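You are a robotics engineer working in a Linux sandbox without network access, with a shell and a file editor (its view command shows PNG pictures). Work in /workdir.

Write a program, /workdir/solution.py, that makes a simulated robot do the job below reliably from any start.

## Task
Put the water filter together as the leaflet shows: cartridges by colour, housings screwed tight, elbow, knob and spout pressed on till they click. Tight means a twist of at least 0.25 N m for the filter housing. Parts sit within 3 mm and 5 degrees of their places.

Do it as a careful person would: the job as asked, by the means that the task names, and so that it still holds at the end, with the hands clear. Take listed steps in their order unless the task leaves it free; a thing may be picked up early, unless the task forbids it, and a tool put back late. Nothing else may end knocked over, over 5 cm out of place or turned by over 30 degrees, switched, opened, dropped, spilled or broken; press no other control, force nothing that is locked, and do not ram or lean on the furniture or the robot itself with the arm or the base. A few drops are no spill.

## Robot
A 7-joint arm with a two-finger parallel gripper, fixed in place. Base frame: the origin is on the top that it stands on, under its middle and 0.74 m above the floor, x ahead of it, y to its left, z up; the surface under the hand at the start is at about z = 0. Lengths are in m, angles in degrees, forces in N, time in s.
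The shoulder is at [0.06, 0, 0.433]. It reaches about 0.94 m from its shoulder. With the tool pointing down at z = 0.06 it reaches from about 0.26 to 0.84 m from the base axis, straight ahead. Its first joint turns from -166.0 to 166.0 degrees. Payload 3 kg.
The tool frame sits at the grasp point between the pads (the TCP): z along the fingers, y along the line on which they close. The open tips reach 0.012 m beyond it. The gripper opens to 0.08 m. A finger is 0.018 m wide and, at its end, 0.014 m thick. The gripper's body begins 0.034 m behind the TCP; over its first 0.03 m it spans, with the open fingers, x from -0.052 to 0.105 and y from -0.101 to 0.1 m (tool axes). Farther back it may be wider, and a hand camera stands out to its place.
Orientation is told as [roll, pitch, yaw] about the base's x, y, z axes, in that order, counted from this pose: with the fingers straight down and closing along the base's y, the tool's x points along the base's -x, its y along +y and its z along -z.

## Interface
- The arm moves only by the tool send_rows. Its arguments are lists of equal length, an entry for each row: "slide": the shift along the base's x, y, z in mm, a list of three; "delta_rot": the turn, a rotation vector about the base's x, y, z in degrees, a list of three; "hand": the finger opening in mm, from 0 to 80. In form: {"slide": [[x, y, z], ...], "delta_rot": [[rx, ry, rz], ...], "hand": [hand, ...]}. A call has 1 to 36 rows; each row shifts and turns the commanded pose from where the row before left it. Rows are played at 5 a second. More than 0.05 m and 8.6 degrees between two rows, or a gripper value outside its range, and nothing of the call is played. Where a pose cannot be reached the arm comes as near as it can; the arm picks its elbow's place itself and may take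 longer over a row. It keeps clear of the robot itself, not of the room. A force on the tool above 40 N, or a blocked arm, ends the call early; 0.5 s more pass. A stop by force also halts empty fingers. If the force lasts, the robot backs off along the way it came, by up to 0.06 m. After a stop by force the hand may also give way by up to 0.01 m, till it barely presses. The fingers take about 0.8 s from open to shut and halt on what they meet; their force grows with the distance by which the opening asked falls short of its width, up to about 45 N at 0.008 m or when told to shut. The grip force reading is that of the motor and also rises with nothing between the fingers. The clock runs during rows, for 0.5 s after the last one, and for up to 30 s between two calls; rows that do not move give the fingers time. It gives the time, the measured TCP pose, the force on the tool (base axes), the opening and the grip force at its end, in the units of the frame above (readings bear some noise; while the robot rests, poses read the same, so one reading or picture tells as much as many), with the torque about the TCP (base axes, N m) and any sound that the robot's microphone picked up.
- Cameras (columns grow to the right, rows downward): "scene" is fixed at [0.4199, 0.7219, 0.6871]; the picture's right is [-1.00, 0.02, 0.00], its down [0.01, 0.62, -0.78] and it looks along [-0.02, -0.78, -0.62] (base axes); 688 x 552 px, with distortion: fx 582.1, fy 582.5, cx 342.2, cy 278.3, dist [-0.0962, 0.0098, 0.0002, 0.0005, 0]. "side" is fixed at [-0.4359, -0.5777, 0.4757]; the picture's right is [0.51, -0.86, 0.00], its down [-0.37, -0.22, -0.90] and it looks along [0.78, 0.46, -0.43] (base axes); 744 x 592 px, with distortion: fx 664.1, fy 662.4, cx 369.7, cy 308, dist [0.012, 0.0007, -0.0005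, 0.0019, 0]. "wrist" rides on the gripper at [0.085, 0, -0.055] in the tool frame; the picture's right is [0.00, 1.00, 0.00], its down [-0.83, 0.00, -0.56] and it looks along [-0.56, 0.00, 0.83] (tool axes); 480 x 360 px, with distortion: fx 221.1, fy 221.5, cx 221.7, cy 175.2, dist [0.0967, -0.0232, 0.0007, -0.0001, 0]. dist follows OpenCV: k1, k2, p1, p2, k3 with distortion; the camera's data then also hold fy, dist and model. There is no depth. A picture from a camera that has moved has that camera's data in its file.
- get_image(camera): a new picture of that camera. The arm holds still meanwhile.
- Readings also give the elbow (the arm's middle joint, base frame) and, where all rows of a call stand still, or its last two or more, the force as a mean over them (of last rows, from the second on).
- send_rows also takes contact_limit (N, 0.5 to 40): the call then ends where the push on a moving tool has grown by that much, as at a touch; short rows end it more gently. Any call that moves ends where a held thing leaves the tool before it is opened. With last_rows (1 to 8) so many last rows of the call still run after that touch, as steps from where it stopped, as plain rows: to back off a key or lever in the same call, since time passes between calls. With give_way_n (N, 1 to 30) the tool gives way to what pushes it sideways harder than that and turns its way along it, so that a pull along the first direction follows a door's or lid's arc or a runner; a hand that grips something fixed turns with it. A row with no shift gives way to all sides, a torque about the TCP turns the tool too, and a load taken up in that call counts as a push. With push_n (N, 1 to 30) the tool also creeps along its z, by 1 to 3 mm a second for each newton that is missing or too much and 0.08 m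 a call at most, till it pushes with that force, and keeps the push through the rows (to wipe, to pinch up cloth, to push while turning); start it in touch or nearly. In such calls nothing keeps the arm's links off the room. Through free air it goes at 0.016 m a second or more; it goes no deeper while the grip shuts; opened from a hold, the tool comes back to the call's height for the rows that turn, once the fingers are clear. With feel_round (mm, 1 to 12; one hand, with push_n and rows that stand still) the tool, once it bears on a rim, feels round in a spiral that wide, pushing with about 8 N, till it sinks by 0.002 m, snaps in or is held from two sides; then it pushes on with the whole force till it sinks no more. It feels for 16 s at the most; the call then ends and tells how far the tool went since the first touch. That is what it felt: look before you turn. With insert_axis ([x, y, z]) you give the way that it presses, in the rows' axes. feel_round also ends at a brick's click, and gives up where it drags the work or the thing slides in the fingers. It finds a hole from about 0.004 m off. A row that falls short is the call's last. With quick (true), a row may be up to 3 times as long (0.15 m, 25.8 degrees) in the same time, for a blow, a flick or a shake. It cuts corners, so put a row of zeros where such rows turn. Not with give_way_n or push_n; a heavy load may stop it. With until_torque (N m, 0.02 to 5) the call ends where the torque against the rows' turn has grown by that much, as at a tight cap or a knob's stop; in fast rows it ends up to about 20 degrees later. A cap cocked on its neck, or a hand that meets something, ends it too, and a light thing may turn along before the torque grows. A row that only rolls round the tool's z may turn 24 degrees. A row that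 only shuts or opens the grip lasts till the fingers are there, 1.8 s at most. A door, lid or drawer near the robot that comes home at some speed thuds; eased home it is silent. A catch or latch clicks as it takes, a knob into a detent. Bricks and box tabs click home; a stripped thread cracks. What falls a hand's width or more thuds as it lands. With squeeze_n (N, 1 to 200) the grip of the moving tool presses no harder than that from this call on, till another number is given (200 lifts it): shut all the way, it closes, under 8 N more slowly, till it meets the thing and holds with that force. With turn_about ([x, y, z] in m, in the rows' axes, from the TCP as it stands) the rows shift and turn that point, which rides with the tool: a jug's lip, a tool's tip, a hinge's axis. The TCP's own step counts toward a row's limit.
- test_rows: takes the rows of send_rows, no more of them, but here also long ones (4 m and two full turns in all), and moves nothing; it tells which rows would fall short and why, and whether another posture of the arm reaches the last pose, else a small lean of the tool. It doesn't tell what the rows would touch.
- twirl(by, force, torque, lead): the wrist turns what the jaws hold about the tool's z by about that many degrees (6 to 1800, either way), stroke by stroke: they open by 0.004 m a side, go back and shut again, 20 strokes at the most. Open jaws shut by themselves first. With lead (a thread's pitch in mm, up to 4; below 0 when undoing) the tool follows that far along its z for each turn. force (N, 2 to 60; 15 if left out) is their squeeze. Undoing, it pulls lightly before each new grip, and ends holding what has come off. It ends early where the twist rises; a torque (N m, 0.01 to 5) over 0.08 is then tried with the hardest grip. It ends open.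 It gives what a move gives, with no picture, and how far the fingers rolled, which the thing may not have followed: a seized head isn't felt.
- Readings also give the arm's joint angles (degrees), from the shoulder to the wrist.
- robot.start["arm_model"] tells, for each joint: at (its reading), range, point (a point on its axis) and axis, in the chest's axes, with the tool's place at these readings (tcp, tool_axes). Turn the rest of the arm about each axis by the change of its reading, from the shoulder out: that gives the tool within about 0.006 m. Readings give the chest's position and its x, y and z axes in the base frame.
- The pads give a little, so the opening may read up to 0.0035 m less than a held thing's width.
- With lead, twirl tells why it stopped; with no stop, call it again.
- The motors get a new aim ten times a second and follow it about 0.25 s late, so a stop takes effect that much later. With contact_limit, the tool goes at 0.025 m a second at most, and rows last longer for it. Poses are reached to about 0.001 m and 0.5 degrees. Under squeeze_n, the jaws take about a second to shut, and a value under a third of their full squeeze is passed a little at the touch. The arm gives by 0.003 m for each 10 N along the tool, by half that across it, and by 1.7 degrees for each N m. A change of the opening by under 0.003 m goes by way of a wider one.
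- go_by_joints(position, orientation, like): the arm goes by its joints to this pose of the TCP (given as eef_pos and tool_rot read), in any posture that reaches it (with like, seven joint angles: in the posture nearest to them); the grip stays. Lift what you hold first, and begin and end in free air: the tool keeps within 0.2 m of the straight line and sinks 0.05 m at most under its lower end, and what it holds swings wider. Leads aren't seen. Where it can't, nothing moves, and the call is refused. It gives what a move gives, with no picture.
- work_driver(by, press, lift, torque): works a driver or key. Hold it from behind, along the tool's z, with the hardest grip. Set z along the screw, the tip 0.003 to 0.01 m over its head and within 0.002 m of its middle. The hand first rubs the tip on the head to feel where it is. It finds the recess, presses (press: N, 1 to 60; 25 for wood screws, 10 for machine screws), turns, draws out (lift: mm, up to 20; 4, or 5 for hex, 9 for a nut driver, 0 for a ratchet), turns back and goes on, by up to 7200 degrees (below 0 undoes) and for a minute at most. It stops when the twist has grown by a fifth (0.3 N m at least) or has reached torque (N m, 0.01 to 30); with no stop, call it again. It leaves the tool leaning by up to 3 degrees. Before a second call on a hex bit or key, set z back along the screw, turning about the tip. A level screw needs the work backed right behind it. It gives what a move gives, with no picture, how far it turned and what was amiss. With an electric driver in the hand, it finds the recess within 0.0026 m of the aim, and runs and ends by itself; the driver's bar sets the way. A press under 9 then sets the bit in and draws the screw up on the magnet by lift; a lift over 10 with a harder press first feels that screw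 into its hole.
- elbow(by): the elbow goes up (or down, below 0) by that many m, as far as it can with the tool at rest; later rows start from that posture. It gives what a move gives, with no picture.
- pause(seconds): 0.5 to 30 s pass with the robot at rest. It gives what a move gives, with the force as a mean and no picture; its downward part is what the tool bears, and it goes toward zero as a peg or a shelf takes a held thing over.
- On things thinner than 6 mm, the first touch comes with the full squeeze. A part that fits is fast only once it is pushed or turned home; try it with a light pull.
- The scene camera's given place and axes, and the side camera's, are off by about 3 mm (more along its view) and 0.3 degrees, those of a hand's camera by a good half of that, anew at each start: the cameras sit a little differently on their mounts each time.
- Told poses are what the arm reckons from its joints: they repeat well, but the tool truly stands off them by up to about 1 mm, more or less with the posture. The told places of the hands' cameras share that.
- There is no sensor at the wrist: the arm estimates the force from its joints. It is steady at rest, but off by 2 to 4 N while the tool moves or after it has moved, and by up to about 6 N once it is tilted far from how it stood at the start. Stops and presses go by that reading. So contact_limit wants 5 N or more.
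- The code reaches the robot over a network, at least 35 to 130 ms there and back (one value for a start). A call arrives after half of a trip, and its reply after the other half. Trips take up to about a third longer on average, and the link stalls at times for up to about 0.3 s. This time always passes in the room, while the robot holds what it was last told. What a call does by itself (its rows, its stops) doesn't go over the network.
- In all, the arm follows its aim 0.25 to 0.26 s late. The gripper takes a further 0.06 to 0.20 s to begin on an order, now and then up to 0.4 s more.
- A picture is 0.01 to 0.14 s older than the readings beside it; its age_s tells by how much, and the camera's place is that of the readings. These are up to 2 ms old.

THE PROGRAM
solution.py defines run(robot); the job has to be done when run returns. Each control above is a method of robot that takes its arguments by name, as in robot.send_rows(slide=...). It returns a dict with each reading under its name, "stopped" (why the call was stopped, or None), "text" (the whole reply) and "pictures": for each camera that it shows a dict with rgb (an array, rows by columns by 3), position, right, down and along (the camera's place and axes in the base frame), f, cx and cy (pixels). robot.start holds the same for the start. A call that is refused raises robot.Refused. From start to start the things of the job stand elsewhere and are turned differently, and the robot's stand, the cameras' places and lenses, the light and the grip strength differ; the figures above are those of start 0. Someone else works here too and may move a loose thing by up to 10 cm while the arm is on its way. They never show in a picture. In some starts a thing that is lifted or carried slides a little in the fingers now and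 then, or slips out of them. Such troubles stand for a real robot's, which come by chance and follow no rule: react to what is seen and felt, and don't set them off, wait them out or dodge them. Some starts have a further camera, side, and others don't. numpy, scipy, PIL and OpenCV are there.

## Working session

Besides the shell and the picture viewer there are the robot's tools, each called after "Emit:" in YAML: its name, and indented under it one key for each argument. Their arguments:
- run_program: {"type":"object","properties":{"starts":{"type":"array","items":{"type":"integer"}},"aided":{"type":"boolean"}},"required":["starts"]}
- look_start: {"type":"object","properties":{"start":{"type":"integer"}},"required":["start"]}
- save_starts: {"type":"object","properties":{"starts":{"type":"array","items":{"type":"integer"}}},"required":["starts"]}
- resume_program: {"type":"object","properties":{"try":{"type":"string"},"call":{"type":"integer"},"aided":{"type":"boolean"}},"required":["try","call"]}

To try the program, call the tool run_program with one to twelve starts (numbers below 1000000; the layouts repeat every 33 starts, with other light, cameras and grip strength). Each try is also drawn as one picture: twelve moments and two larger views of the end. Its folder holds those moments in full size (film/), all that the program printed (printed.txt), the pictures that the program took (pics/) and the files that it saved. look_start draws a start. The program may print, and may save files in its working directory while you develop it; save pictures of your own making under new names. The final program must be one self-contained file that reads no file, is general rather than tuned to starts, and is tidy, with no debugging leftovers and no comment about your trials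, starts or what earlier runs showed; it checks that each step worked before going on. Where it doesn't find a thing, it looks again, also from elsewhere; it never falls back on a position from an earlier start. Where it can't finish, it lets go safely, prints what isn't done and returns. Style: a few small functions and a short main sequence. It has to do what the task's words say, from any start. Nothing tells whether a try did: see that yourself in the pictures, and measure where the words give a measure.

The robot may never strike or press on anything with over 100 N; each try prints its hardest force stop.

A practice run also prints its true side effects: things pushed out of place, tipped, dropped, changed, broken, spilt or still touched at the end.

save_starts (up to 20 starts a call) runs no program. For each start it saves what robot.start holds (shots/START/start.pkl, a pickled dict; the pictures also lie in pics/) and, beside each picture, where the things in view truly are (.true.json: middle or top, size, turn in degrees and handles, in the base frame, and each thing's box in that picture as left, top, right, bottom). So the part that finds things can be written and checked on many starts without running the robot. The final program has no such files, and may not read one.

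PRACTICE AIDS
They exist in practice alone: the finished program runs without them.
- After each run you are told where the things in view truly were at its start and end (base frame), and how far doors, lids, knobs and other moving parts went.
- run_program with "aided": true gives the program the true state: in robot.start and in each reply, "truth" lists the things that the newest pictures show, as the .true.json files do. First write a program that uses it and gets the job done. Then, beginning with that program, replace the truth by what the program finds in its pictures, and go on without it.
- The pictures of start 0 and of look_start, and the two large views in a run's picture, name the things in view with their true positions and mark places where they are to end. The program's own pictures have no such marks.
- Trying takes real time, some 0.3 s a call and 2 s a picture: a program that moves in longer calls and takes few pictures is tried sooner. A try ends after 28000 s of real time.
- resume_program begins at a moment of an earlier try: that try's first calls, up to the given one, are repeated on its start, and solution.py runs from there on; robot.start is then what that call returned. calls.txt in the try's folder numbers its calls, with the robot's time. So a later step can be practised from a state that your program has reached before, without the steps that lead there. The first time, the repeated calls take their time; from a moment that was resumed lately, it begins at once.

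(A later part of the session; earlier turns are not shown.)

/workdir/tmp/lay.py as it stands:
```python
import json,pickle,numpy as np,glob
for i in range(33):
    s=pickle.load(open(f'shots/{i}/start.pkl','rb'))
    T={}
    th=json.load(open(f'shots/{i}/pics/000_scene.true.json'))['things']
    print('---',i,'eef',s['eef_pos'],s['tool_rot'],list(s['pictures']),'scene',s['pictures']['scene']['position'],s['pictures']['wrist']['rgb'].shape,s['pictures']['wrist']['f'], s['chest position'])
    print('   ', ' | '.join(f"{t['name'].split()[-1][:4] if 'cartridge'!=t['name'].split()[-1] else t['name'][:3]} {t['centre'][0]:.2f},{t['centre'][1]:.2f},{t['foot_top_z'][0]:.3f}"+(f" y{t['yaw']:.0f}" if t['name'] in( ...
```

```bash
cd /workdir && cat src/h_*.py src/i_*.py
```

```text
# --------------------------------------------------------------- surveying

EVERYWHERE = SHOULDER, 960


def sweep(cell):
    """Views from high above all round the robot: first straight down, then outward on the way back."""
    bearings = np.linspace(-120, 104, 17)[::1 if cell.arm.joints[0] < 0 else -1]
    views = []
    cell.arm.grip(80)
    for bearing, tilt in [*product(bearings[::2], [30]), *product(bearings[-2::-2], [2])]:
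        tool = shift((60, 0, 370)) @ turn(Z, bearing) @ shift((380, 0, 0)) @ turn(Y, 180 + tilt)
        cell.travel(postures(tool[None, None])[1][0, 0])
        views.append(cell.arm.view())
    return views


def sure_of(thing, least, name):
    if not thing or thing.likeness < least:
        raise Trouble(f"the {name} was not found")
    return thing


def find_base(views, others):
    bosses = sites(ring_cue(22.7), views, EVERYWHERE, 47.2, 5, others)
    sockets = sites(ring_cue(12), views, EVERYWHERE, 53.3, 4, others)
    found = [turned_about(BASE, bosses, [(0, 14, 0)], views), turned_about(BASE, sockets, [(150, 20, 0), (-150, 12, 0)], views)]
    return sure_of(best_of(filter(None, found)), .25, "base")


def map_room(cell, views):
    """Finds the leaflet, the mat and the wall, which stay where they are."""
    leaflet = sure_of(find_leaflet(views), .2, "leaflet")
    others = [*cell.room, leaflet]
    seals = sites(ring_cue(28.5), views, EVERYWHERE, 18, 6, others)
    mat = sure_of(turned_about(MAT, seals, [(0, y, 0) for y in (-90, 0, 90)], views), .3, "mat")
    cell.room += [leaflet, sure_of(find_wall(views, mat, others), .2, "wall")]
    cell.mat = mat


def calibrate(cell, views):
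    """Finds how the camera really sits on the hand, from the base as seen from all round."""
    views = views + cell.inspect(apply(cell.base.pose, [(x, 0, 55) for x in (-110, -110, 0, 0, 120, 120)]))
    for _ in range(2):
        cell.base.pose = refine(BASE.shape, cell.base.pose, views, (3, 3, .3, 0, 0, 1), others=cell.room, mount_spread=(2, 2, 2, .2, .2, .2))
    cell.mat.pose = refine(MAT.shape, cell.mat.pose, views, (2, 2, 0, 0, 0, .5), others=cell.room)
    return views


def refit_base(cell, views, moved=False):
    others = cell.things(cell.base)
    pose = climb(BASE, cell.base.pose[None], views, (4, 4, 0, 0, 0, 2), others).pose if moved else cell.base.pose
    pose = refine(BASE.shape, pose, views, (1.5, 1.5, 0, 0, 0, .4), others=others)
    if match(BASE.shape, pose[None], views, others)[0] < .2:
        cell.surveyed = False
        raise Trouble("the base is not where it was")
    cell.base.pose = pose


def is_likely(thing):
    """Glass and chrome show fewer clear edges than the other parts."""
    return thing.likeness > (.25 if thing.kind is SPOUT or thing.kind is HOUSING and place_of(thing.pose)[2] > 25 else .35)


def is_apart(cell, thing):
    things = [other for other in cell.things(cell.mat) if place_of(thing.pose)[2] < 25 or other in cell.loose]
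    return gaps(thing.pose, thing.shape.balls * (1, 1, 1, 0), things).min() > -1


def scrutinise(cell, thing):
    """What two close looks show at the thing's place, and those looks."""
    views = cell.inspect([thing.middle] * 2)
    kind, others = thing.kind, cell.things(thing)
    if cell.is_on_base(thing):
        refit_base(cell, views)
        poses = raised(thing.pose, span(20, .5))[:, None] @ turn(Z, [0] if kind.round else span(12, 2))
        if kind is SEAL:
            leans = twist([(0, 0, 0, *circle(angle, spin)) for angle, spin in [(0, 0), *product((10, 15, 20), SPINS[::2])]])
            poses = shift(place_of(poses[::2])) @ leans
        return settle(kind, poses.reshape(-1, 4, 4), views, others), views
    if kind is SPOUT:
        return best_of([Thing(kind, thing.pose), *find_spout(views, cell.mat, others)]), views
    site = shift(place_of(thing.pose, kind.patch[1] * Z) * (1, 1, 0))
    found = [settle(kind, site @ rests(kind, [tumble], kind.patch[1] * Z), views, others)
             for kind in ((STOPPER, KNOB) if kind.colour == BLUE else [kind]) for tumble in (UPRIGHT, *kind.tumbles)]
    return max(found, key=lambda thing: thing.likeness - .05 * (lean(thing.pose) > 5)), views


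def find_parts(cell, views, region, earlier, fallen):
    """Adds the missing parts to the loose ones, after a close look at all that are doubtful or alike."""
    for kind in filter(cell.misses, PARTS):
        home = (cell.base.middle, 560) if kind.tall else (cell.mat.middle, 440)
        guesses = (find_spout(views, cell.mat, cell.things()) if kind is SPOUT
                   else sightings(kind, views, region or home, cell.things(), fallen))
        guesses += [Thing(kind, thing.pose, .45) for thing in earlier if thing.kind is kind]
        for thing in sorted(guesses, key=lambda thing: -thing.likeness):
            if cell.misses(kind) and thing.likeness > .25 and is_apart(cell, thing):
                if thing.likeness < (.5 if kind.tall else .6) or kind.colour == BLUE or fallen:
                    thing = scrutinise(cell, thing)[0]
                if is_likely(thing) and cell.misses(thing.kind) and is_apart(cell, thing):
                    cell.loose.append(thing)


def search(cell, offset):
    """Closer views all over the table."""
    spots = [SHOULDER * (1, 1, 0) + circle(radius, bearing + offset) for radius, step in ((250, 60), (650, 30)) for bearing in span(120, step)]
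    return [cell.look_at(spot, 300) for spot in spots if gaps(shift(spot + 20 * Z), POINT, cell.room)[0] > 10]


def survey(cell):
    """Finds the base and every part that is not yet on it."""
    first = not cell.mat
    views = sweep(cell)
    earlier, cell.loose = dict.fromkeys(filter(None, [*cell.loose, cell.focus])), []
    cell.base = find_base(views, cell.room)
    if first:
        map_room(cell, views)
        views = calibrate(cell, views)
    else:
        cell.mat = climb(MAT, cell.mat.pose[None], facing(views, cell.mat.middle), (8, 8, 0, 0, 0, 3), cell.room)
    find_parts(cell, views, None, earlier, not first)
    for offset in (0, 15):
        if any(map(cell.misses, PARTS)):
            views += search(cell, offset)
            find_parts(cell, views, EVERYWHERE, earlier, True)
    if cell.fence is None:
        places = [apply(cell.base.pose, grid((-175, 175), (-58, 58), [0])), apply(cell.mat.pose, MAT.shape.edges[0])]
        cell.fence = ConvexHull(np.vstack(places + [thing.middle for thing in cell.loose])[:, :2]).equations
    cell.focus, cell.surveyed = None, True


def find_again(cell, thing):
    """Looks round the place where a part was last known to be."""
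    cell.loose = [other for other in cell.loose if other is not thing]
    place = thing.middle * (1, 1, 0)
    find_parts(cell, cell.inspect([place] * 3, 300), (place, 200), [thing], True)


# ---------------------------------------------------------------- handling

HEADROOM, BASE_LIFT = 12, 40
FEELING = [(0, 0, 0), (0, 0, 0), *circle(2, range(0, 360, 60)), *circle(3.5, range(30, 360, 60))]


def cheapest(cell, tools, opening, things, *carrying, handicap=0):
    """The cost, the index and the end postures of the easiest of the tool poses."""
    cost, ends = effort(tools, opening, things, *carrying)
    cost += cell.reluctance(tools) + handicap
    return cost.min(), cost.argmin(), ends[cost.argmin()]


def go_near(cell, tool, joints, path):
    """Takes the posture from which the work at the tool pose begins, and makes sure that the arm can follow the path."""
    cell.tried.append(tool)
    cell.travel(joints)
    if not cell.arm.can_pass(path):
        raise Trouble("the arm can't reach in this way")


def ease_to(cell, tool):
    """The last stretch, which ends at a touch."""
    cell.arm.slide(tool, 4, contact_limit=10)
    if length(place_of(cell.arm.tool - tool)) > 2.5:
        raise Trouble("something is in the fingers' way")


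def lift_of(thing):
    """How far a thing has to rise to come free."""
    return HEADROOM + thing.kind.depth * (place_of(thing.pose)[2] > 25 or thing.kind in (SCREEN, SPOUT))


def turnings(kind, pose):
    """The poses that come to the same for this kind of thing."""
    return pose @ turn(Z, SPINS if kind.round else [0])


def rough_grips(thing):
    """Grips from straight above round the whole of a lying part, whichever way it points."""
    rims, found = apply(thing.pose, thing.shape.rims), []
    middle = place_of(thing.pose, thing.shape.middle * Z)
    for frame in shift((*middle[:2], rims[:, 2].min() + 15)) @ turn(Z, range(0, 180, 15)):
        along, across, _ = apply(inverse(frame), rims).T
        across = across[np.abs(along) < 10]
        poses = frame @ shift(Y * (across.min() + across.max()) / 2) @ turn(Z, [0, 180]) @ DOWN
        found.append((inverse(thing.pose) @ poses, np.ptp(across), 40))
    return [grip for grip in found if grip[1] < 69]


def plan_grip(cell, thing, goals, choices=None):
    """The grip that best suits both the thing's place and one of the goals, if any does.

    It gives the tool's pose on the thing, the width and the posture to begin from.
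    """
    kind, things, least, plan = thing.kind, cell.things(thing), BLOCKED, None
    for poses, width, handicap in choices or kind.grips:
        if handicap + ((180 - lean(thing.pose @ poses).max()) / 45) ** 2 < least:
            cost, k, ends = cheapest(cell, thing.pose @ poses, width + 11, things, lift_of(thing), kind.shape.balls, inverse(poses))
            if cost + handicap < least:
                cost += cheapest(cell, goals @ poses[k], width + kind.slack, things, kind.depth + HEADROOM, kind.shape.balls, inverse(poses[k]))[0]
            if cost + handicap < least:
                least, plan = cost + handicap, (poses[k], width, ends[0])
    return plan


def pick(cell, thing, plan, views):
    """Takes up a thing, which the views show, in the planned grip."""
    if not plan:
        raise Trouble(f"there is no way to grip the {thing.kind.name}")
    arm, others, (grip, width, joints) = cell.arm, cell.things(thing), plan
    arm.grip(width + 11)
    tool = thing.pose @ grip
    go_near(cell, tool, joints, [tool, *way_out(tool, lift_of(thing))])
    thing.pose = refine(thing.shape, thing.pose, [*views, arm.view()], (1.5, 1.5, .3, .5, .5, 1), others=others)
    arm.glide(withdrawn(thing.pose @ grip, 25))
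    if match(thing.shape, thing.pose[None], [arm.view()], others)[0] < .1:
        raise Trouble(f"the {thing.kind.name} is not where it was")
    ease_to(cell, thing.pose @ grip)
    arm.grip(0)
    if abs(arm.width - width) > 2.5:
        arm.grip(width + 11)
        raise Trouble(f"the grip missed the {thing.kind.name}")
    cell.take(thing)
    for pose in [raised(arm.tool, BASE_LIFT)] if thing.kind is BASE else way_out(arm.tool, lift_of(thing))[1::2]:
        arm.glide(pose, 12)


def refit_held(cell, view):
    """Finds how the held thing sits between the fingers, where it may have slid down or swung."""
    shape, others = cell.held.shape, cell.things()
    axes = shift(place_of(view.tool)) @ turn(Z, heading(view.tool[:3, 1]) - 90)
    slips = grid([0], [0], np.arange(-14, 5), [0], span(20, 1), [0])
    poses = axes @ twist(slips) @ inverse(axes) @ view.tool @ cell.held.pose
    pose = poses[np.argmax(match(shape, poses, [view], others) - length(slips) / 60)]
    cell.held.pose = inverse(view.tool) @ refine(shape, pose, [view], (.5, .4, 1, .5, 1.5, 1), axes, others)


def carry(cell, goals):
    """Brings the held thing near the easiest of the goals, and gives that goal."""
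    kind, rise = cell.held.kind, cell.held.kind.depth + HEADROOM
    tools = goals @ inverse(cell.held.pose)
    cost, k, ends = cheapest(cell, tools, cell.arm.width + kind.slack, cell.things(), rise, kind.shape.balls, cell.held.pose)
    if cost >= BLOCKED:
        raise Trouble(f"the {kind.name} can't be set down in this grip")
    go_near(cell, tools[k], ends[1], [raised(tools[k], rise), tools[k], withdrawn(tools[k], 85)])
    return goals[k]


def shortfall(cell, goal):
    """The way from the held thing's foot to the goal."""
    return place_of(goal - cell.arm.tool @ cell.held.pose)


def lower(cell, aim):
    """Slides the held thing into the place that aim gives, feeling round for the hole where it lands on a rim."""
    arm, rim = cell.arm, cell.held.kind.depth
    arm.glide(raised(aim() @ inverse(cell.held.pose), rim + HEADROOM))
    for count, offset in enumerate(FEELING):
        goal = shift(offset) @ aim()
        arm.glide(raised(goal @ inverse(cell.held.pose), rim + 7))
        for height, pace in [(rim + 3, 2), *[(20, 5), (7, 3)] * bool(rim > 30), (-1, 2)]:
            arm.slide(shift(shortfall(cell, raised(goal, height))) @ arm.tool, pace, contact_limit=12 if count == 1 else 8)
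            if arm.stopped:
                break
        rim = -shortfall(cell, goal)[2]
        if rim < 4:
            return
        arm.nudge(HEADROOM * Z)
    raise Trouble(f"the {cell.held.kind.name} does not go in")


def press(arm, clicks):
    """Pushes the held part down till it has clicked once more, and eases off again."""
    idle = arm.push
    for _ in range(14):
        if arm.clicks == clicks and arm.push - idle < 26:
            arm.nudge(-1.2 * Z)
    arm.nudge(max(arm.push - idle - 3, 0) / 3.3 * Z)


def let_go(cell):
    arm = cell.arm
    arm.grip(arm.width + cell.held.kind.slack)
    thing = cell.leave()
    arm.glide(withdrawn(arm.tool, 85))
    return thing


def set_down(cell, goals):
    def aim():
        refit_held(cell, cell.arm.view())
        return raised(goal, -2)

    goal = carry(cell, goals)
    lower(cell, aim)
    return let_go(cell)


def set_in(cell, seat):
    """Brings the held part to its seat on the base, steering by the pictures, and leaves it there."""
    def aim():
        view = cell.arm.view()
        refit_base(cell, [view])
        refit_held(cell, view)
        return cell.base.pose @ seat

    kind, clicks = cell.held.kind, cell.arm.clicks
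    seat = inverse(cell.base.pose) @ carry(cell, turnings(kind, raised(cell.base.pose @ seat, kind.drop)))
    lower(cell, aim)
    if kind.clicks:
        press(cell.arm, clicks)
    thing = let_go(cell)
    if kind.clicks and cell.arm.clicks == clicks:
        raise Trouble(f"the {kind.name} does not click")
    return thing


def hover_over(cell, poses, opening, *but, handicap=0):
    """Brings the open hand to just above the easiest of some poses on the base, and gives that pose."""
    cell.arm.grip(opening)
    cost, k, ends = cheapest(cell, cell.base.pose @ poses, opening, cell.things(*but), handicap=handicap)
    if cost >= BLOCKED:
        raise Trouble("there is no room to work over the base")
    tool = cell.base.pose @ poses[k]
    go_near(cell, tool, ends[0], [tool])
    refit_base(cell, [cell.arm.view()])
    cell.arm.glide(withdrawn(cell.base.pose @ poses[k], 25))
    return cell.base.pose @ poses[k]
```

```bash
cd /workdir && cat src/j_*.py; cat dev/mk.py dev/rec.py dev/ed.py dev/sum.sh
```

```text
# ----------------------------------------------------------------- the job

TRIES = 7
FOOTPRINT = grid(span(175, 14), span(58, 14.5), [11], [0])
HAND_ROOM = np.array([(x, 14, 230, 120) for x in BOSSES] + [(x, 14, 170, 110) for x in (-230, 210)])


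def awkwardness(cell, poses):
    """How ill each of the poses would suit the base while it is worked on."""
    far = length(apply(poses, [(x, 14, 0) for x in (-150, *BOSSES, 150)])[..., :2] - SHOULDER[:2])
    return (((np.maximum(320 - far, 0) / 25) ** 2 + (np.maximum(far - 680, 0) / 40) ** 2).sum(1)
            + crowding(poses, HAND_ROOM, cell.room, -60, 25))


def is_fenced(cell, points):
    """Whether the points lie among the places where the job's things were found, and so on free table."""
    return (points[..., :2] @ cell.fence[:, :2].T + cell.fence[:, 2]).max(-1) < 25


def in_the_way(cell, way):
    """The things that the base would meet on a way, or at its end."""
    poses = np.concatenate([raised(way, BASE_LIFT), way[-1:]])
    return [thing for thing in cell.things(cell.base) if gaps(poses, FOOTPRINT, [thing], -100).min() < 8]


def better_place(cell):
    """The way to a handier pose for the base, if that is worth the while; few loose parts may stand in it."""
    here = cell.base.pose
    moves = grid(span(210, 15), span(210, 15), [0], [0], [0], span(45, 7.5))
    moves = moves[is_fenced(cell, apply(here @ twist(moves), grid((-175, 175), (-58, 58), [0]))).all(1)]
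    poses = here @ twist(moves)
    cost = awkwardness(cell, poses) + length(moves * (1, 1, 1, 1, 1, 3)) / 80 + 2
    best, least = None, awkwardness(cell, here[None])[0]
    for k in np.argsort(cost):
        if cost[k] < least:
            way = here @ twist(np.linspace(0, moves[k], 8))
            met = in_the_way(cell, way)
            cost[k] += sum(8 if thing.kind.tumbles else BLOCKED for thing in met)
            cost[k] += crowding(poses[k], FOOTPRINT, cell.things(cell.base, *met), 7, 12, -100)
            if cost[k] < least:
                best, least = way, cost[k]
    return best


def free_spot(cell, thing, reserved=()):
    """A handy place on the table, near the thing and well clear of all others."""
    places = grid(span(700, 20), span(700, 20), [0])
    spots, others = shift(places[is_fenced(cell, places)]), [*cell.things(thing), *reserved]
    cost = (((length((place_of(spots) - SHOULDER)[:, :2]) - 470) / 90) ** 2 + length(place_of(spots) - thing.middle) / 150
            + 3 * crowding(spots, np.array([(0, 0, 10, 40)]), others, 0, 25, -100)
            + 2 * crowding(spots, np.array([(0, 0, 110, 60)]), others, 0, 40, -100))
    return spots[cost.argmin()]


def locate(cell, thing):
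    """Brings a loose part's pose up to date; gives the views of it."""
    cell.focus = thing
    found, views = scrutinise(cell, thing)
    if not is_likely(found) or found.kind is not thing.kind:
        raise Trouble(f"the {thing.kind.name} is not where it was")
    thing.pose = found.pose
    return views


def reposition(cell, thing, views, reserved=()):
    """Stands a part on a free spot, if need be leaning so that it rights itself. Failing that, lays it there pointing outward."""
    spot, lying = free_spot(cell, thing, reserved), shift(3 * Z - thing.middle * (1, 1, 0)) @ thing.pose
    outward = heading(place_of(spot) - SHOULDER) - heading(lying[:3, 2])
    for goals in (shift(3 * Z) @ turn(Z, SPINS),
                  shift(7 * Z) @ turn(Z, SPINS[::2])[:, None] @ turn(X, 15) @ turn(Z, np.arange(0, 360, 45)),
                  turn(Z, outward + span(60, 20)) @ lying):
        goals = spot @ goals.reshape(-1, 4, 4)
        if plan := plan_grip(cell, thing, goals):
            break
    pick(cell, thing, plan or plan_grip(cell, thing, goals, rough_grips(thing)), views)
    return set_down(cell, goals)


def follow_base(cell):
    refit_base(cell, cell.inspect(apply(cell.base.pose, [(-120, -30, 40), (120, -30, 40)])), moved=True)


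def make_room(cell):
    """Moves the base, if it stands too near to the robot to be worked on."""
    arm, way = cell.arm, better_place(cell)
    if way is None:
        return
    for thing in in_the_way(cell, way):
        locate(cell, reposition(cell, thing, locate(cell, thing), [Thing(BASE, pose) for pose in way]))
    cell.focus, cell.surveyed = cell.base, False
    views = cell.inspect([cell.base.middle])
    refit_base(cell, views)
    pick(cell, cell.base, plan_grip(cell, cell.base, way[-1:]), views)
    for height in BASE_LIFT, 8:
        arm.glide(raised(way[-1] @ inverse(cell.held.pose), height), 10)
    arm.slide(raised(arm.tool, -10), 2)
    let_go(cell)
    cell.base.pose = way[-1]
    follow_base(cell)
    cell.focus, cell.surveyed = None, True


def fetch(cell, thing, views, goals):
    """Takes up a part for one of the goals; where no grip serves both ends, it is repositioned first."""
    plan = plan_grip(cell, thing, goals)
    for _ in range(2):
        if not plan and thing.kind.tumbles:
            thing = reposition(cell, thing, views)
            views = locate(cell, thing)
            plan = plan_grip(cell, thing, goals)
    pick(cell, thing, plan, views)


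def off_seat(cell, thing, seat):
    return inverse(cell.base.pose @ seat) @ thing.pose


def is_seated(cell, thing, seat):
    """The heights of seals and housings show poorly, and a click tells more than a picture."""
    off = off_seat(cell, thing, seat)
    leeway = 2 if thing.kind.clicks else (1, 1, 2) if thing.kind in (SEAL, HOUSING) else 1
    return length(place_of(off) / leeway) < 2.8 and lean(off) < 5 and (thing.kind.round or abs(heading(off[:3, 0])) < 8)


def coax_seal(cell, seal, seat):
    """Centres a seal that hangs on its boss between the closing fingers, and then pushes its high side down."""
    arm, off = cell.arm, off_seat(cell, seal, seat)
    downhill, spins = heading(off[:2, 2] + place_of(off)[:2] / 50), np.arange(0, 360, 10)
    poses = seat @ shift(place_of(off) * (.5, .5, 0) + 19 * Z) @ turn(Z, downhill + spins) @ DOWN
    opening = min(62 + length(place_of(off)[:2]), 80)
    tool = raised(hover_over(cell, poses, opening, seal, handicap=25 * np.cos(np.radians(spins)) ** 2), -5.5)
    arm.slide(tool, 4, contact_limit=10)
    tool[:2, 3] = place_of(cell.base.pose @ seat)[:2]
    arm.opening = 56
    arm.slide(tool, .7)
    arm.grip(62)
    arm.glide(raised(tool, 85))
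    tool = hover_over(cell, seat @ shift(circle(-SEAL_RADIUS, downhill) + 29 * Z) @ turn(Z, spins) @ DOWN, 0, seal)
    arm.slide(raised(tool, -2), 3, contact_limit=8)
    arm.glide(raised(tool, 85))
    seal.pose = cell.base.pose @ seat


def fit(cell, kind, seat):
    """Puts a part of this kind on its seat and sees that it sits there."""
    things = [thing for thing in cell.loose if thing.kind is kind]
    if not things:
        raise Trouble(f"no {kind.name} was found")
    thing = min(things, key=lambda thing: (length(place_of(off_seat(cell, thing, seat))) > 35, length(thing.middle - SHOULDER)))
    views = locate(cell, thing)
    hanging = kind is SEAL and length(place_of(off_seat(cell, thing, seat))) < 25
    if kind.clicks or not (hanging or is_seated(cell, thing, seat)):
        fetch(cell, thing, views, turnings(kind, raised(cell.base.pose @ seat, kind.drop)))
        thing = set_in(cell, seat)
        locate(cell, thing)
    for _ in range(3):
        if kind is SEAL and not is_seated(cell, thing, seat):
            coax_seal(cell, thing, seat)
            locate(cell, thing)
    if not is_seated(cell, thing, seat):
        raise Trouble(f"the {kind.name} does not sit right")
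    cell.loose.remove(thing)
    cell.fitted.append(Thing(kind, seat))
    cell.focus = None


def tighten(cell):
    """Screws the last housing down till it resists, and feels whether it has gone all the way."""
    arm, housing = cell.arm, cell.fitted[-1]
    ease_to(cell, hover_over(cell, raised(housing.pose, 107) @ turn(Z, SPINS) @ DOWN, 63))
    for _ in range(3):
        arm.call("twirl", by=1500, force=30, torque=.42, lead=2.7)
        if arm.stopped or "rose to the torque" in arm.text:
            break
    tight, arm.opening = "rose to the torque" in arm.text, arm.width
    arm.glide(withdrawn(arm.tool, 42))
    arm.grip(10)
    arm.slide(withdrawn(arm.tool, -20), 2, contact_limit=6)
    housing.pose = raised(housing.pose, place_of(arm.tool)[2] - 12 - 127 - place_of(housing.pose)[2])
    arm.glide(withdrawn(arm.tool, 55))
    follow_base(cell)
    if not tight or place_of(housing.pose)[2] > 39:
        raise Trouble("the housing is not tight")


def back_off(cell):
    """Brings the hand out into the open; what it still holds goes back to where it was taken from."""
    arm = cell.arm
    arm.nudge((0, 0, 0))
    if cell.held and arm.width < 2:
        cell.leave()
    ways = raised(arm.tool, np.arange(0, cell.held.kind.depth + 40, 4)) if cell.held else withdrawn(arm.tool, np.arange(0, 88, 4))
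    arm.slide(ways[np.minimum(gaps(ways, cell.hand(), cell.things()).min(1), 35).argmax()], 5, contact_limit=12)
    if cell.held:
        set_down(cell, turnings(cell.held.kind, cell.focus.pose))


def achieve(cell, step, *arguments):
    """Does a step. After a failure it looks for the part again, and if need be surveys the whole table."""
    cell.tried, cell.balked = [], []
    for attempt in range(TRIES):
        try:
            if attempt:
                back_off(cell)
            if attempt and cell.focus and cell.surveyed:
                find_again(cell, cell.focus)
            if attempt == 3 or not cell.surveyed or attempt and any(map(cell.misses, PARTS)):
                survey(cell)
            return step(cell, *arguments)
        except Trouble as trouble:
            print(f"Attempt {attempt + 1}: {trouble}.")
            cell.tried, cell.balked = [], cell.balked + cell.tried
    raise Trouble("too many attempts have failed")


def run(robot):
    cell = Cell(robot)
    try:
        achieve(cell, make_room)
        for kind, seat in STEPS:
            achieve(cell, fit, kind, seat)
            if kind is HOUSING:
                achieve(cell, tighten)
        print("The filter is put together.")
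    except Trouble as trouble:
        print(f"Stopped, as {trouble}. Not fitted:", ", ".join(kind.name for kind, _ in STEPS[len(cell.fitted):]))
        with suppress(Trouble):
            back_off(cell)
"""builds /workdir/solution.py: mk.py [dev BODYFILE | final]"""
import sys,glob
src=''.join(open(f).read() for f in sorted(glob.glob('/workdir/src/?_*.py')))
if sys.argv[1]=='final': open('/workdir/solution.py','w').write(src)
else:
    body=open(sys.argv[2]).read() if len(sys.argv)>2 else 'S.run(R)'
    open('/workdir/solution.py','w').write(open('/workdir/dev/rec.py').read()+f'''
SRC={src!r}
def run(robot):
    S=load(SRC); R,st=wrap(S,robot)
    try: exec({body!r},dict(S.__dict__,S=S,R=R,st=st,robot=robot,pickle=pickle))
    except Exception as e: st.log(traceback.format_exc()); print('crash',repr(e)[:100])
    st.log('real time %.0f cpu %.0f'%(time.time()-st.t0,time.process_time()))
''')
"""dev wrapper: logs calls and saves views"""
import sys,pickle,time,traceback,types,os,copy
import numpy as np
def load(src):
    m=types.ModuleType('sol'); sys.modules['sol']=m; exec(compile(src,'sol.py','exec'),m.__dict__); return m
def J(v,f='%.1f'): return ' '.join(f%x for x in np.ravel(v))
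def wrap(S,robot):
    f=open('log.txt','w'); st=types.SimpleNamespace(n=0,truth=robot.start.get('truth'),t0=time.time(),clock=0,calls=0,cell=None,troubles=0,most=7,limit=3600)
    def log(*a): print('%6.1f'%st.clock,*a,file=f,flush=True)
    def P(T): return J(T[:3,3])+' lean %.1f yaw %.1f'%(min(S.lean(T),180-S.lean(T)) if T[2,2]<-.3 else S.lean(T),S.heading(T[:3,1])-90)
    S.log=log; S.P=P
    class R:
        Refused=robot.Refused; start=robot.start
        def __getattr__(s,name):
            def call(**kw):
                st.calls+=1
                if time.time()-st.t0>st.limit: raise RuntimeError('dev time')
                try: r=getattr(robot,name)(**kw)
                except robot.Refused as e: log('REFUSED',name,str(e)[:200]); raise
                if r.get('truth'): st.truth=r['truth']
                if name=='get_image':
                    st.n+=1; a=st.cell.arm
                    pickle.dump(dict(r['pictures']['wrist'],tool=a.tool,width=a.width,mount=a.mount.copy(),truth=r.get('truth')),open(f'w_{st.n:03d}.pkl','wb')); log(f'#{st.calls} view',st.n)
                elif name=='test_rows':
                    if 'every row' not in r['text']: log('TEST',r['text'][:200].replace('\n','|'))
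                else:
                    st.clock=r['clock']
                    ex=[l.replace('the commanded pose is now the measured one','').replace('the force on the tool','F')[:150] for l in r['text'].split('\n') if l.split(':')[0] not in('clock','eef_pos','tool_rot','contact_force','ft_torque','gripper_width','finger_force','joint angles','elbow','chest position','chest axes') and not l.startswith(('joints allow','stops so far','mean force'))]
                    what=J(np.sum(kw['slide'],0))+' n%d'%len(kw['slide']) if name=='send_rows' else 'dq %.0f'%np.abs(np.array(r['joint angles'])-kw['like']).max() if name=='go_by_joints' else str(kw)
                    log(f'#{st.calls}',name[:4],what,'| p',J(np.array(r['eef_pos'])*1000),'r',J(r['tool_rot'],'%.0f'),'F',J(r['contact_force'],'%.0f'),'w %.1f'%(r['gripper_width']*1000),*ex)
                return r
            return call
    init=S.Cell.__init__
    def init2(s,r): init(s,r); st.cell=s
    S.Cell.__init__=init2
    ti=S.Trouble.__init__
    def ti2(s,*a):
        log('TROUBLE',*a); Exception.__init__(s,*a); st.troubles+=1
        if st.troubles>st.most: raise RuntimeError('dev stop')
    S.Trouble.__init__=ti2
    def state(name):
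        c=st.cell; d=lambda t:t and (t.kind.name,t.pose.copy(),t.likeness)
        pickle.dump(dict(room=[d(t) for t in c.room],base=d(c.base),mat=d(c.mat),held=d(c.held),loose=[d(t) for t in c.loose],fitted=[d(t) for t in c.fitted],mount=c.arm.mount.copy(),joints=c.arm.joints,calls=st.calls,n=st.n),open(name+'.pkl','wb'))
    def show(x):
        if isinstance(x,S.Thing): return f'<{x.kind.name} {P(x.pose)} L{x.likeness:.2f}>'
        if isinstance(x,S.Kind): return x.name
        if isinstance(x,np.ndarray): return P(x) if x.shape==(4,4) else J(x) if x.size<8 else ''
        if isinstance(x,(float,np.floating)): return '%.2f'%x
        if isinstance(x,(bool,int,str,np.bool_)): return str(x)
        if isinstance(x,tuple): return ' '.join(map(show,x))
        return ''
    def trace(name,after=None):
        if not hasattr(S,name): return
        fn=getattr(S,name)
        def g(*a,**k):
            t=time.process_time(); r=fn(*a,**k); log('>>',name,*map(show,a),'->',show(r),'(%.0fs)'%(time.process_time()-t))
            if after: after()
            return r
        setattr(S,name,g)
    def parts():
        for t in st.cell.loose: log('     ',show(t))
    trace('refit_held',lambda:log('   held',J(S.difference(np.eye(4),st.cell.held.pose)[:3]),'lean',P(st.cell.arm.tool@st.cell.held.pose))); trace('refit_base',lambda:log('   base',P(st.cell.base.pose))); trace('find_parts',parts); trace('find_base'); trace('find_leaflet'); trace('find_wall'); trace('turned_about'); trace('calibrate',lambda:log('mount',J(S.difference(np.eye(4),st.cell.arm.mount),'%.2f')))
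    trace('survey',lambda:state('survey_%d'%st.calls))
    for n in('plan_grip','plan_seat','refit','seated_error','better_place','move_base','tighten','pick','set_in','scrutinise','is_seated','lower','coax_seal','make_room','find_again','set_down','back_off','reposition','free_spot','follow_base','press'): trace(n)
    trace('fit',lambda:(state('fit_%02d'%len(st.cell.fitted)),log('   TRUE',*[t['name'][-9:]+' '+J(np.array(t['centre'])*1000,'%.0f') for t in st.truth or () if np.hypot(*(np.array(t['centre'])*1000-st.cell.base.pose[:3,3])[:2])<170])))
    st.state=state; st.log=log
    return R(),st
def sub(f,*pairs):
    import glob
    f=glob.glob('/workdir/src/'+f+'_*.py')[0] if len(f)==1 else f
    s=open(f).read()
    for a,b in zip(pairs[::2],pairs[1::2]):
        assert a in s,(f,a); s=s.replace(a,b)
    open(f,'w').write(s)
def between(f,a,b,new):
    import glob
    f=glob.glob('/workdir/src/'+f+'_*.py')[0]; s=open(f).read(); i=s.index(a); j=s.index(b,i+1) if b else len(s)
    open(f,'w').write(s[:i]+new+s[j:])
for r in /workdir/runs/$1*; do echo "== $(basename $r) fitted $(ls $r | grep -c fit_) $(grep -o 'real time.*' $r/log.txt)"; grep -E "TROUBLE|Error|>> (reposition|coax)|left the|slip|thud|crack|pop" $r/log.txt | cut -c1-130; done
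```

```bash
cd /workdir && cat dev/vd.py dev/lay.py dev/p1.py dev/x2.py dev/q10.py; ls runs | tail -20; nproc; free -g; cp -r src src_backup_$(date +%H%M)
```

```text
import sys,glob,pickle,json,re,os
def source(): return ''.join(open(f).read() for f in sorted(glob.glob('/workdir/src/?_*.py')))
open('/workdir/dev/sol.py','w').write(source())
from sol import *
import sol
from lib import tile,save,truth
np.set_printoptions(precision=2,suppress=True,linewidth=170)
def old(run,pat,mount=None,opening=80):
    mount=np.eye(4) if mount is None else mount; V=[]
    for f in sorted(glob.glob(f'/workdir/runs/{run}/v_*.pkl')):
        if re.search(pat,f.split('/')[-1]):
            d=pickle.load(open(f,'rb')); T=shift(d['p']*1000); T[:3,:3]=d['Rt']
            v=View(d,T,opening,mount); v.raw=d['rgb']; v.truth=d.get('truth'); V.append(v)
    return V
def draw(v,items,P,half,size=300,gain=1.3,others=()):
    P=np.array(P,float); e=place_of(v.pose); a=unit(P-e); D=length(P-e)
    u=unit(-v.pose[:3,0]+a*(a@v.pose[:3,0])); w=np.cross(a,u); g=(np.arange(size)+.5)/size*2*half-half
    px=v.project(P+g[None,:,None]*u+g[:,None,None]*w).astype(np.float32)
    im=cv2.convertScaleAbs(cv2.remap(getattr(v,'raw',v.rgb),px,None,cv2.INTER_CUBIC),alpha=gain); im[sample(v.open,px)<.5,1]//=2
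    for k,(shape,pose) in enumerate(items):
        l,_,_,sh=v.outline(shape,pose,others); q=apply(pose,l[sh])-e; q=q*(D/(q@a))[:,None]
        for x,y in zip(q@u,q@w):
            x,y=int((x+half)/half/2*size),int((y+half)/half/2*size)
            if 0<=x<size-1 and 0<=y<size-1: im[y:y+2,x:x+2]=[(255,0,0),(0,255,0)][k%2]
    return im
def show(ims,cols): save('/workdir/tmp/a.png',tile(ims,cols))
def P6(T): return np.r_[T[:3,3],Rotation.from_matrix(T[:3,:3]).as_rotvec(degrees=True)]
def dims(make,p0,cases,reaches=(3,2,2,1.5,1.5,1.5),sig=2):
    """cases: (pose, views, spread); fits the shape's numbers"""
    names=list(p0); x0=np.array([p0[k] for k in names],float); x=x0.copy(); poses=[c[0] for c in cases]
    for reach in reaches:
        S=make(**dict(zip(names,x))); SS=[]
        for i in range(len(x)):
            for h in(.01,-.01):
                s=make(**dict(zip(names,x+h*np.eye(len(x))[i])))
                if len(s.edges[0])==len(S.edges[0]): SS.append((s,h)); break
        J=[];r=[];w=[]; n=len(x)+6*len(cases)
        for c,(p,V,spread) in enumerate(cases):
            ax=shift(place_of(poses[c],S.middle))
            for v in V:
                l,px,nr,sh=v.outline(S,poses[c])
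                if not sh.any(): continue
                o,cl=nearest_edges(v,px[sh],nr[sh],reach); j=np.zeros((len(px),n))
                for i,(s,h) in enumerate(SS): j[:,i]=((v.project(apply(poses[c],s.outline(apply(inverse(poses[c]),[place_of(v.pose)]))[0]))-px)*nr).sum(1)/h*sig
                for i in range(6): j[:,len(x)+6*c+i]=((v.project(apply(ax@twist(np.eye(6)[i]*.01*spread[i])@inverse(ax)@poses[c],l))-px)*nr).sum(1)/.01
                J.append(j[sh]);r.append(o);w.append(cl)
        J=np.vstack(J);r=np.concatenate(r);w=np.concatenate(w); st=np.zeros(n)
        for sc in(reach/2,reach/3,reach/4):
            W=J.T*(w/(1+((r-J@st)/sc)**2)); st=np.linalg.solve(W@J+np.eye(n),W@r-np.r_[(x-x0)/sig,np.zeros(n-len(x))])
        x+=st[:len(x)]*sig
        for c,(p,V,spread) in enumerate(cases):
            ax=shift(place_of(poses[c],S.middle)); poses[c]=ax@twist(st[len(x)+6*c:][:6]*spread)@inverse(ax)@poses[c]
    print({k:round(float(a),1) for k,a in zip(names,x)},'res',np.median(np.abs(r[w>.3])).round(2),len(r))
    return dict(zip(names,x)),poses
def views(run,a=1,b=999,mount=None):
    V=[]; fs=sorted(glob.glob(f'/workdir/runs/{run}/w_*.pkl'))
    if mount is None: mount=pickle.load(open(fs[-1],'rb'))['mount']
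    for f in fs:
        n=int(f[-7:-4])
        if a<=n<=b:
            d=pickle.load(open(f,'rb')); v=View(d,d['tool'],d['width'],mount); v.raw=d['rgb']; v.truth=d.get('truth'); v.n=n; v.width=d['width']; V.append(v)
    return V
KINDS={k.name:k for k in (*PARTS,BASE,MAT,LEAFLET,WALL,STAND,COLUMN)}
def state(run,name='survey_*'):
    d=pickle.load(open(sorted(glob.glob(f'/workdir/runs/{run}/{name}.pkl'),key=lambda s:(len(s),s))[0],'rb')); T=lambda t:t and Thing(KINDS[t[0]],t[1],t[2])
    c=Cell.__new__(Cell); c.balked=[]; c.tried=[]
    for k in('room','loose','fitted'): setattr(c,k,[T(t) for t in d[k]])
    for k in('base','mat','held'): setattr(c,k,T(d[k]))
    c.arm=type('A',(),dict(joints=d['joints'],mount=d['mount'],width=80,tool=forearm_and_tool(d['joints'])[1]))(); c.d=d
    return c
def crops(V,P,half,n=4,size=220,items=(),gain=1.3): 
    return [draw(v,items,P,half,size,gain) for v in facing(V,np.array(P,float),count=n)]
from vd import *
def pose_of(t,zoff=None):
    return shift(np.array(t['centre'])*1000*(1,1,0))@turn(Z,t['yaw'])
def layout(i):
    T=truth(i); g=lambda n:[t for t in T if n in t['name']]
    seals=np.array([t['centre'] for t in g('seal')])*1000; sp=g('spout')
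    yaw=g('seal')[0]['yaw']
    if len(seals)<3: return None
    mid=seals.mean(0)*(1,1,0)
    mats=[shift(mid)@turn(Z,yaw+a) for a in (0,180,90,-90)]
    P=np.array((sp or g('screen'))[0]['centre'])*1000
    mat=min(mats,key=lambda m:length((place_of(m,(91,105,0))-P)[:2])+10*np.abs(apply(inverse(m),seals)[:,0]).max())
    return mat,T
if __name__=='__main__':
    D={}
    for i in range(33):
        r=layout(i)
        if not r: print(i,'no'); continue
        mat,T=r
        for t in T: D.setdefault(t['name'].split()[-1],[]).append(np.r_[apply(inverse(mat),[np.array(t['centre'])*1000])[0,:2],(t['yaw']-heading(mat[:3,0])+180)%360-180])
        D.setdefault('robot',[]).append(np.r_[place_of(inverse(mat))[:2],-heading(mat[:3,0])])
    for k,v in D.items(): print(k,len(v),np.min(v,0).round(),np.max(v,0).round())
    for run in ['017_start1']+['018_start%d'%s for s in (0,3,9,14,20,26)]:
        c=state(run); print(run,[P6(inverse(c.mat.pose)@t.pose)[[0,1,5]].round() for t in c.room[2:]+[c.base]])
def cell_of(i):
    mat,T=layout(i); c=Cell.__new__(Cell); c.balked=[]; c.fitted=[]; c.held=c.focus=None; c.loose=[]
    c.mat=Thing(MAT,mat); c.arm=type('A',(),dict(width=80))()
    for t in T:
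        n=t['name']; p=np.array(t['centre'])*1000; foot=t['foot_top_z'][0]*1000
        if 'base' in n: c.base=Thing(BASE,pose_of(t)); continue
        kind=[k for k in PARTS if k.name.split()[0] in n and ('seal' in n)==(k is SEAL) and ('stopper' in n)==(k is STOPPER)][0]
        if kind is SPOUT: pose=mat@shift(SPOUT_HOLDER)@turn(Z,180)
        elif t['tilt']>60:
            R=rests(kind,kind.tumbles[:1],kind.shape.middle); R=R[(np.abs(place_of(R,kind.shape.middle)[:,:2])<.1).all(1)&(R[:,2,3]<R[:,2,3].min()+1)]
            pose=shift(p*(1,1,0))@turn(Z,t['yaw'])@R[0]
        else:
            pose=shift(p*(1,1,0)+Z*(16 if kind is SEAL else 8*(foot>4)))@turn(Z,t['yaw']+90)@shift(-9*X*(kind is ELBOW))
        c.loose.append(Thing(kind,pose))
    pts=np.vstack([apply(inverse(mat),apply(c.base.pose,grid((-175,0,175),(-58,58),[0])))]+[apply(inverse(mat),[t.middle])+(0,25,0) for t in c.loose])
    y=max(190,pts[np.abs(pts[:,0]+230)<230,1].max()+15)
    c.room=[Thing(STAND,np.eye(4)),Thing(COLUMN,np.eye(4)),Thing(LEAFLET,mat@shift((-230,y,0))@turn(Z,88)@turn(Y,30)),Thing(WALL,mat@shift((0,max(405,y+190),0)))]
    return c
def why(c,tools,opening,things,rise=12,load=np.zeros((0,4)),held=np.eye(4)):
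    come,leave=way_in(tools),way_out(tools,rise)
    f=gaps(come,finger_balls(opening),things).min((1,2)); h=gaps(np.concatenate([come,leave],1),HAND_BALLS,things).min((1,2))
    l=gaps(leave[:,2:]@held[...,None,:,:],load,things).min((1,2),initial=99)
    s,j=postures(np.stack([come[:,-1],leave[:,-1],tools],1)); a=arm_crowding(np.nan_to_num(j),things).max(1)
    return np.c_[f>.3,h>3,l>2,s<100,a<100]
def topmap(c,extra=(),size=400,mid=(250,0),half=620):
    im=np.full((size,size,3),255,np.uint8); px=lambda p:np.stack([size/2-(p[...,1]-mid[1])/half*size/2,size/2-(p[...,0]-mid[0])/half*size/2],-1).astype(np.int32)
    for t in [*c.things(),*extra]:
        col=(255,0,0) if t in extra else (0,0,0) if t.kind not in PARTS else (0,0,255) if not t.kind.tall else (0,150,0)
        for lo,hi in t.shape.boxes:
            cv2.polylines(im,[px(apply(t.pose,[(lo[0],lo[1],0),(hi[0],lo[1],0),(hi[0],hi[1],0),(lo[0],hi[1],0)]))],True,col)
        for b in t.shape.balls:
            if t.kind is not COLUMN: cv2.circle(im,tuple(px(place_of(t.pose,b[:3])).tolist()),int(b[3]/half*size/2),col)
    cv2.circle(im,tuple(px(SHOULDER).tolist()),int(300/half*size/2),(200,200,200))
    return im
from lay import *
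import time,sol
def fence(c):
    places = [apply(c.base.pose, grid((-175, 175), (-58, 58), [0])), apply(c.mat.pose, MAT.shape.edges[0])]
    c.fence = ConvexHull(np.vstack(places + [thing.middle for thing in c.loose])[:, :2]).equations
def plan_all(c,only=None):
    fence(c); out=[]; t0=time.process_time()
    def pick(cell,thing,plan,views):
        if not plan: raise Trouble('NOGRIP '+thing.kind.name)
        a=180-lean(thing.pose@plan[0]); c.t=thing; c.g=plan[0]; c.w=plan[1]
        if a>35: out.append('%s@%.0f'%(thing.kind.name[:3],a))
    def set_down(cell,goals):
        t=c.t; k=cheapest(c,goals@c.g,c.w+8,c.things(t),t.kind.depth+12,t.shape.balls,inverse(c.g))[1]
        out.append('moved %s %.0f lean %.0f'%(t.kind.name,length((t.pose-goals[k])[:3,3]),lean(goals[k]))); t.pose=goals[k] if lean(goals[k])>20 else shift(goals[k][:3,3]*(1,1,0))@turn(Z,heading(goals[k][:3,0])); return t
    sol.pick=pick; sol.set_down=set_down; sol.locate=lambda c,t:[]
    way=better_place(c)
    if way is not None:
        out.append(str(P6(inverse(c.base.pose)@way[-1])[[0,1,5]].round())+' %.0fs'%(time.process_time()-t0))
        try:
            for t in in_the_way(c,way): reposition(c,t,[],[Thing(BASE,p) for p in way])
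            pick(c,c.base,plan_grip(c,c.base,way[-1:]),[])
        except Trouble as e: out.append(str(e))
        c.base.pose=way[-1]
    for kind,seat in STEPS:
        T=[t for t in c.loose if t.kind is kind]
        if T:
            t=min(T,key=lambda t:length(t.middle-SHOULDER))
            try:
                if "K" not in os.environ or kind.name in os.environ["K"]: fetch(c,t,[],turnings(kind,raised(c.base.pose@seat,kind.drop)))
            except Trouble as e: out.append(str(e))
            c.loose.remove(t)
        if kind is SEAL:
            n=sum(effort(c.base.pose@seat@shift(19*Z)@turn(Z,a+np.add.outer([0,180],span(20,20)).ravel())@DOWN,64,c.things())[0].min()>=100 for a in range(0,180,15))
            if n: out.append('cx%d'%n)
        c.fitted.append(Thing(kind,seat))
        if kind is HOUSING:
            e=effort(c.base.pose@raised(seat,107)@turn(Z,SPINS)@DOWN,63,c.things())[0]
            if (e>=100).any(): out.append('tw %.0f/%d'%(e.min(),(e>=100).sum()))
    return ' | '.join(out)+' (%.0fs)'%(time.process_time()-t0)
if __name__=='__main__':
    for a in sys.argv[1:]: print(a,plan_all(cell_of(int(a)) if a.isdigit() else state(a)),flush=True)
S.STEPS[:]=S.STEPS[:3]+S.STEPS[12:]
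S.run(R)
from vd import *
for run in sorted(glob.glob('/workdir/runs/023*')):
    run=run.split('/')[-1]; out=[]
    for k in (1,2):
        try: c=state(run,'fit_%02d'%k)
        except IndexError: continue
        V=views(run,c.d['n']-1,c.d['n'])
        for j in (k-1,k):
            seat=c.base.pose@STEPS[j][1]
            others=[t for t in c.things() if t.kind is not SEAL]
            poses=raised(seat,span(20,1)+15)[:,None]@twist([(0, 0, 0, *circle(angle, spin)) for angle, spin in [(0, 0), *product((10, 15, 20), SPINS[::2])]])
            t=settle(SEAL,poses.reshape(-1,4,4),V,others)
            pts=apply(t.pose[None],circle(SEAL_RADIUS,range(0,360,15))+2.25*Z)
            sh=mean_seen(lambda tone:tone.mean(-1),pts,V,others)[0]; oc=mean_seen(lambda tone:off_colour(tone,BLACK),pts,V,others)[0]
            fr=mean_seen(lambda tone:tone.mean(-1)>-.7,pts,V,others)[0]
            out.append('%s L%.2f sh%.2f oc%.2f f%.2f'%('seal' if j<k else 'BARE',t.likeness,sh,oc,fr))
    print(run[-3:],' | '.join(out))
021_start69
021_start75
021_start76
021_start80
021_start82
021_start98
022_start3
023_start101
023_start102
023_start108
023_start109
023_start110
023_start113
023_start115
023_start120
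023_start124
023_start126
023_start128
023_start131
024_start120
2
               total        used        free      shared  buff/cache   available
Mem:               3           0           3           0           0           3
Swap:              0           0           0
```

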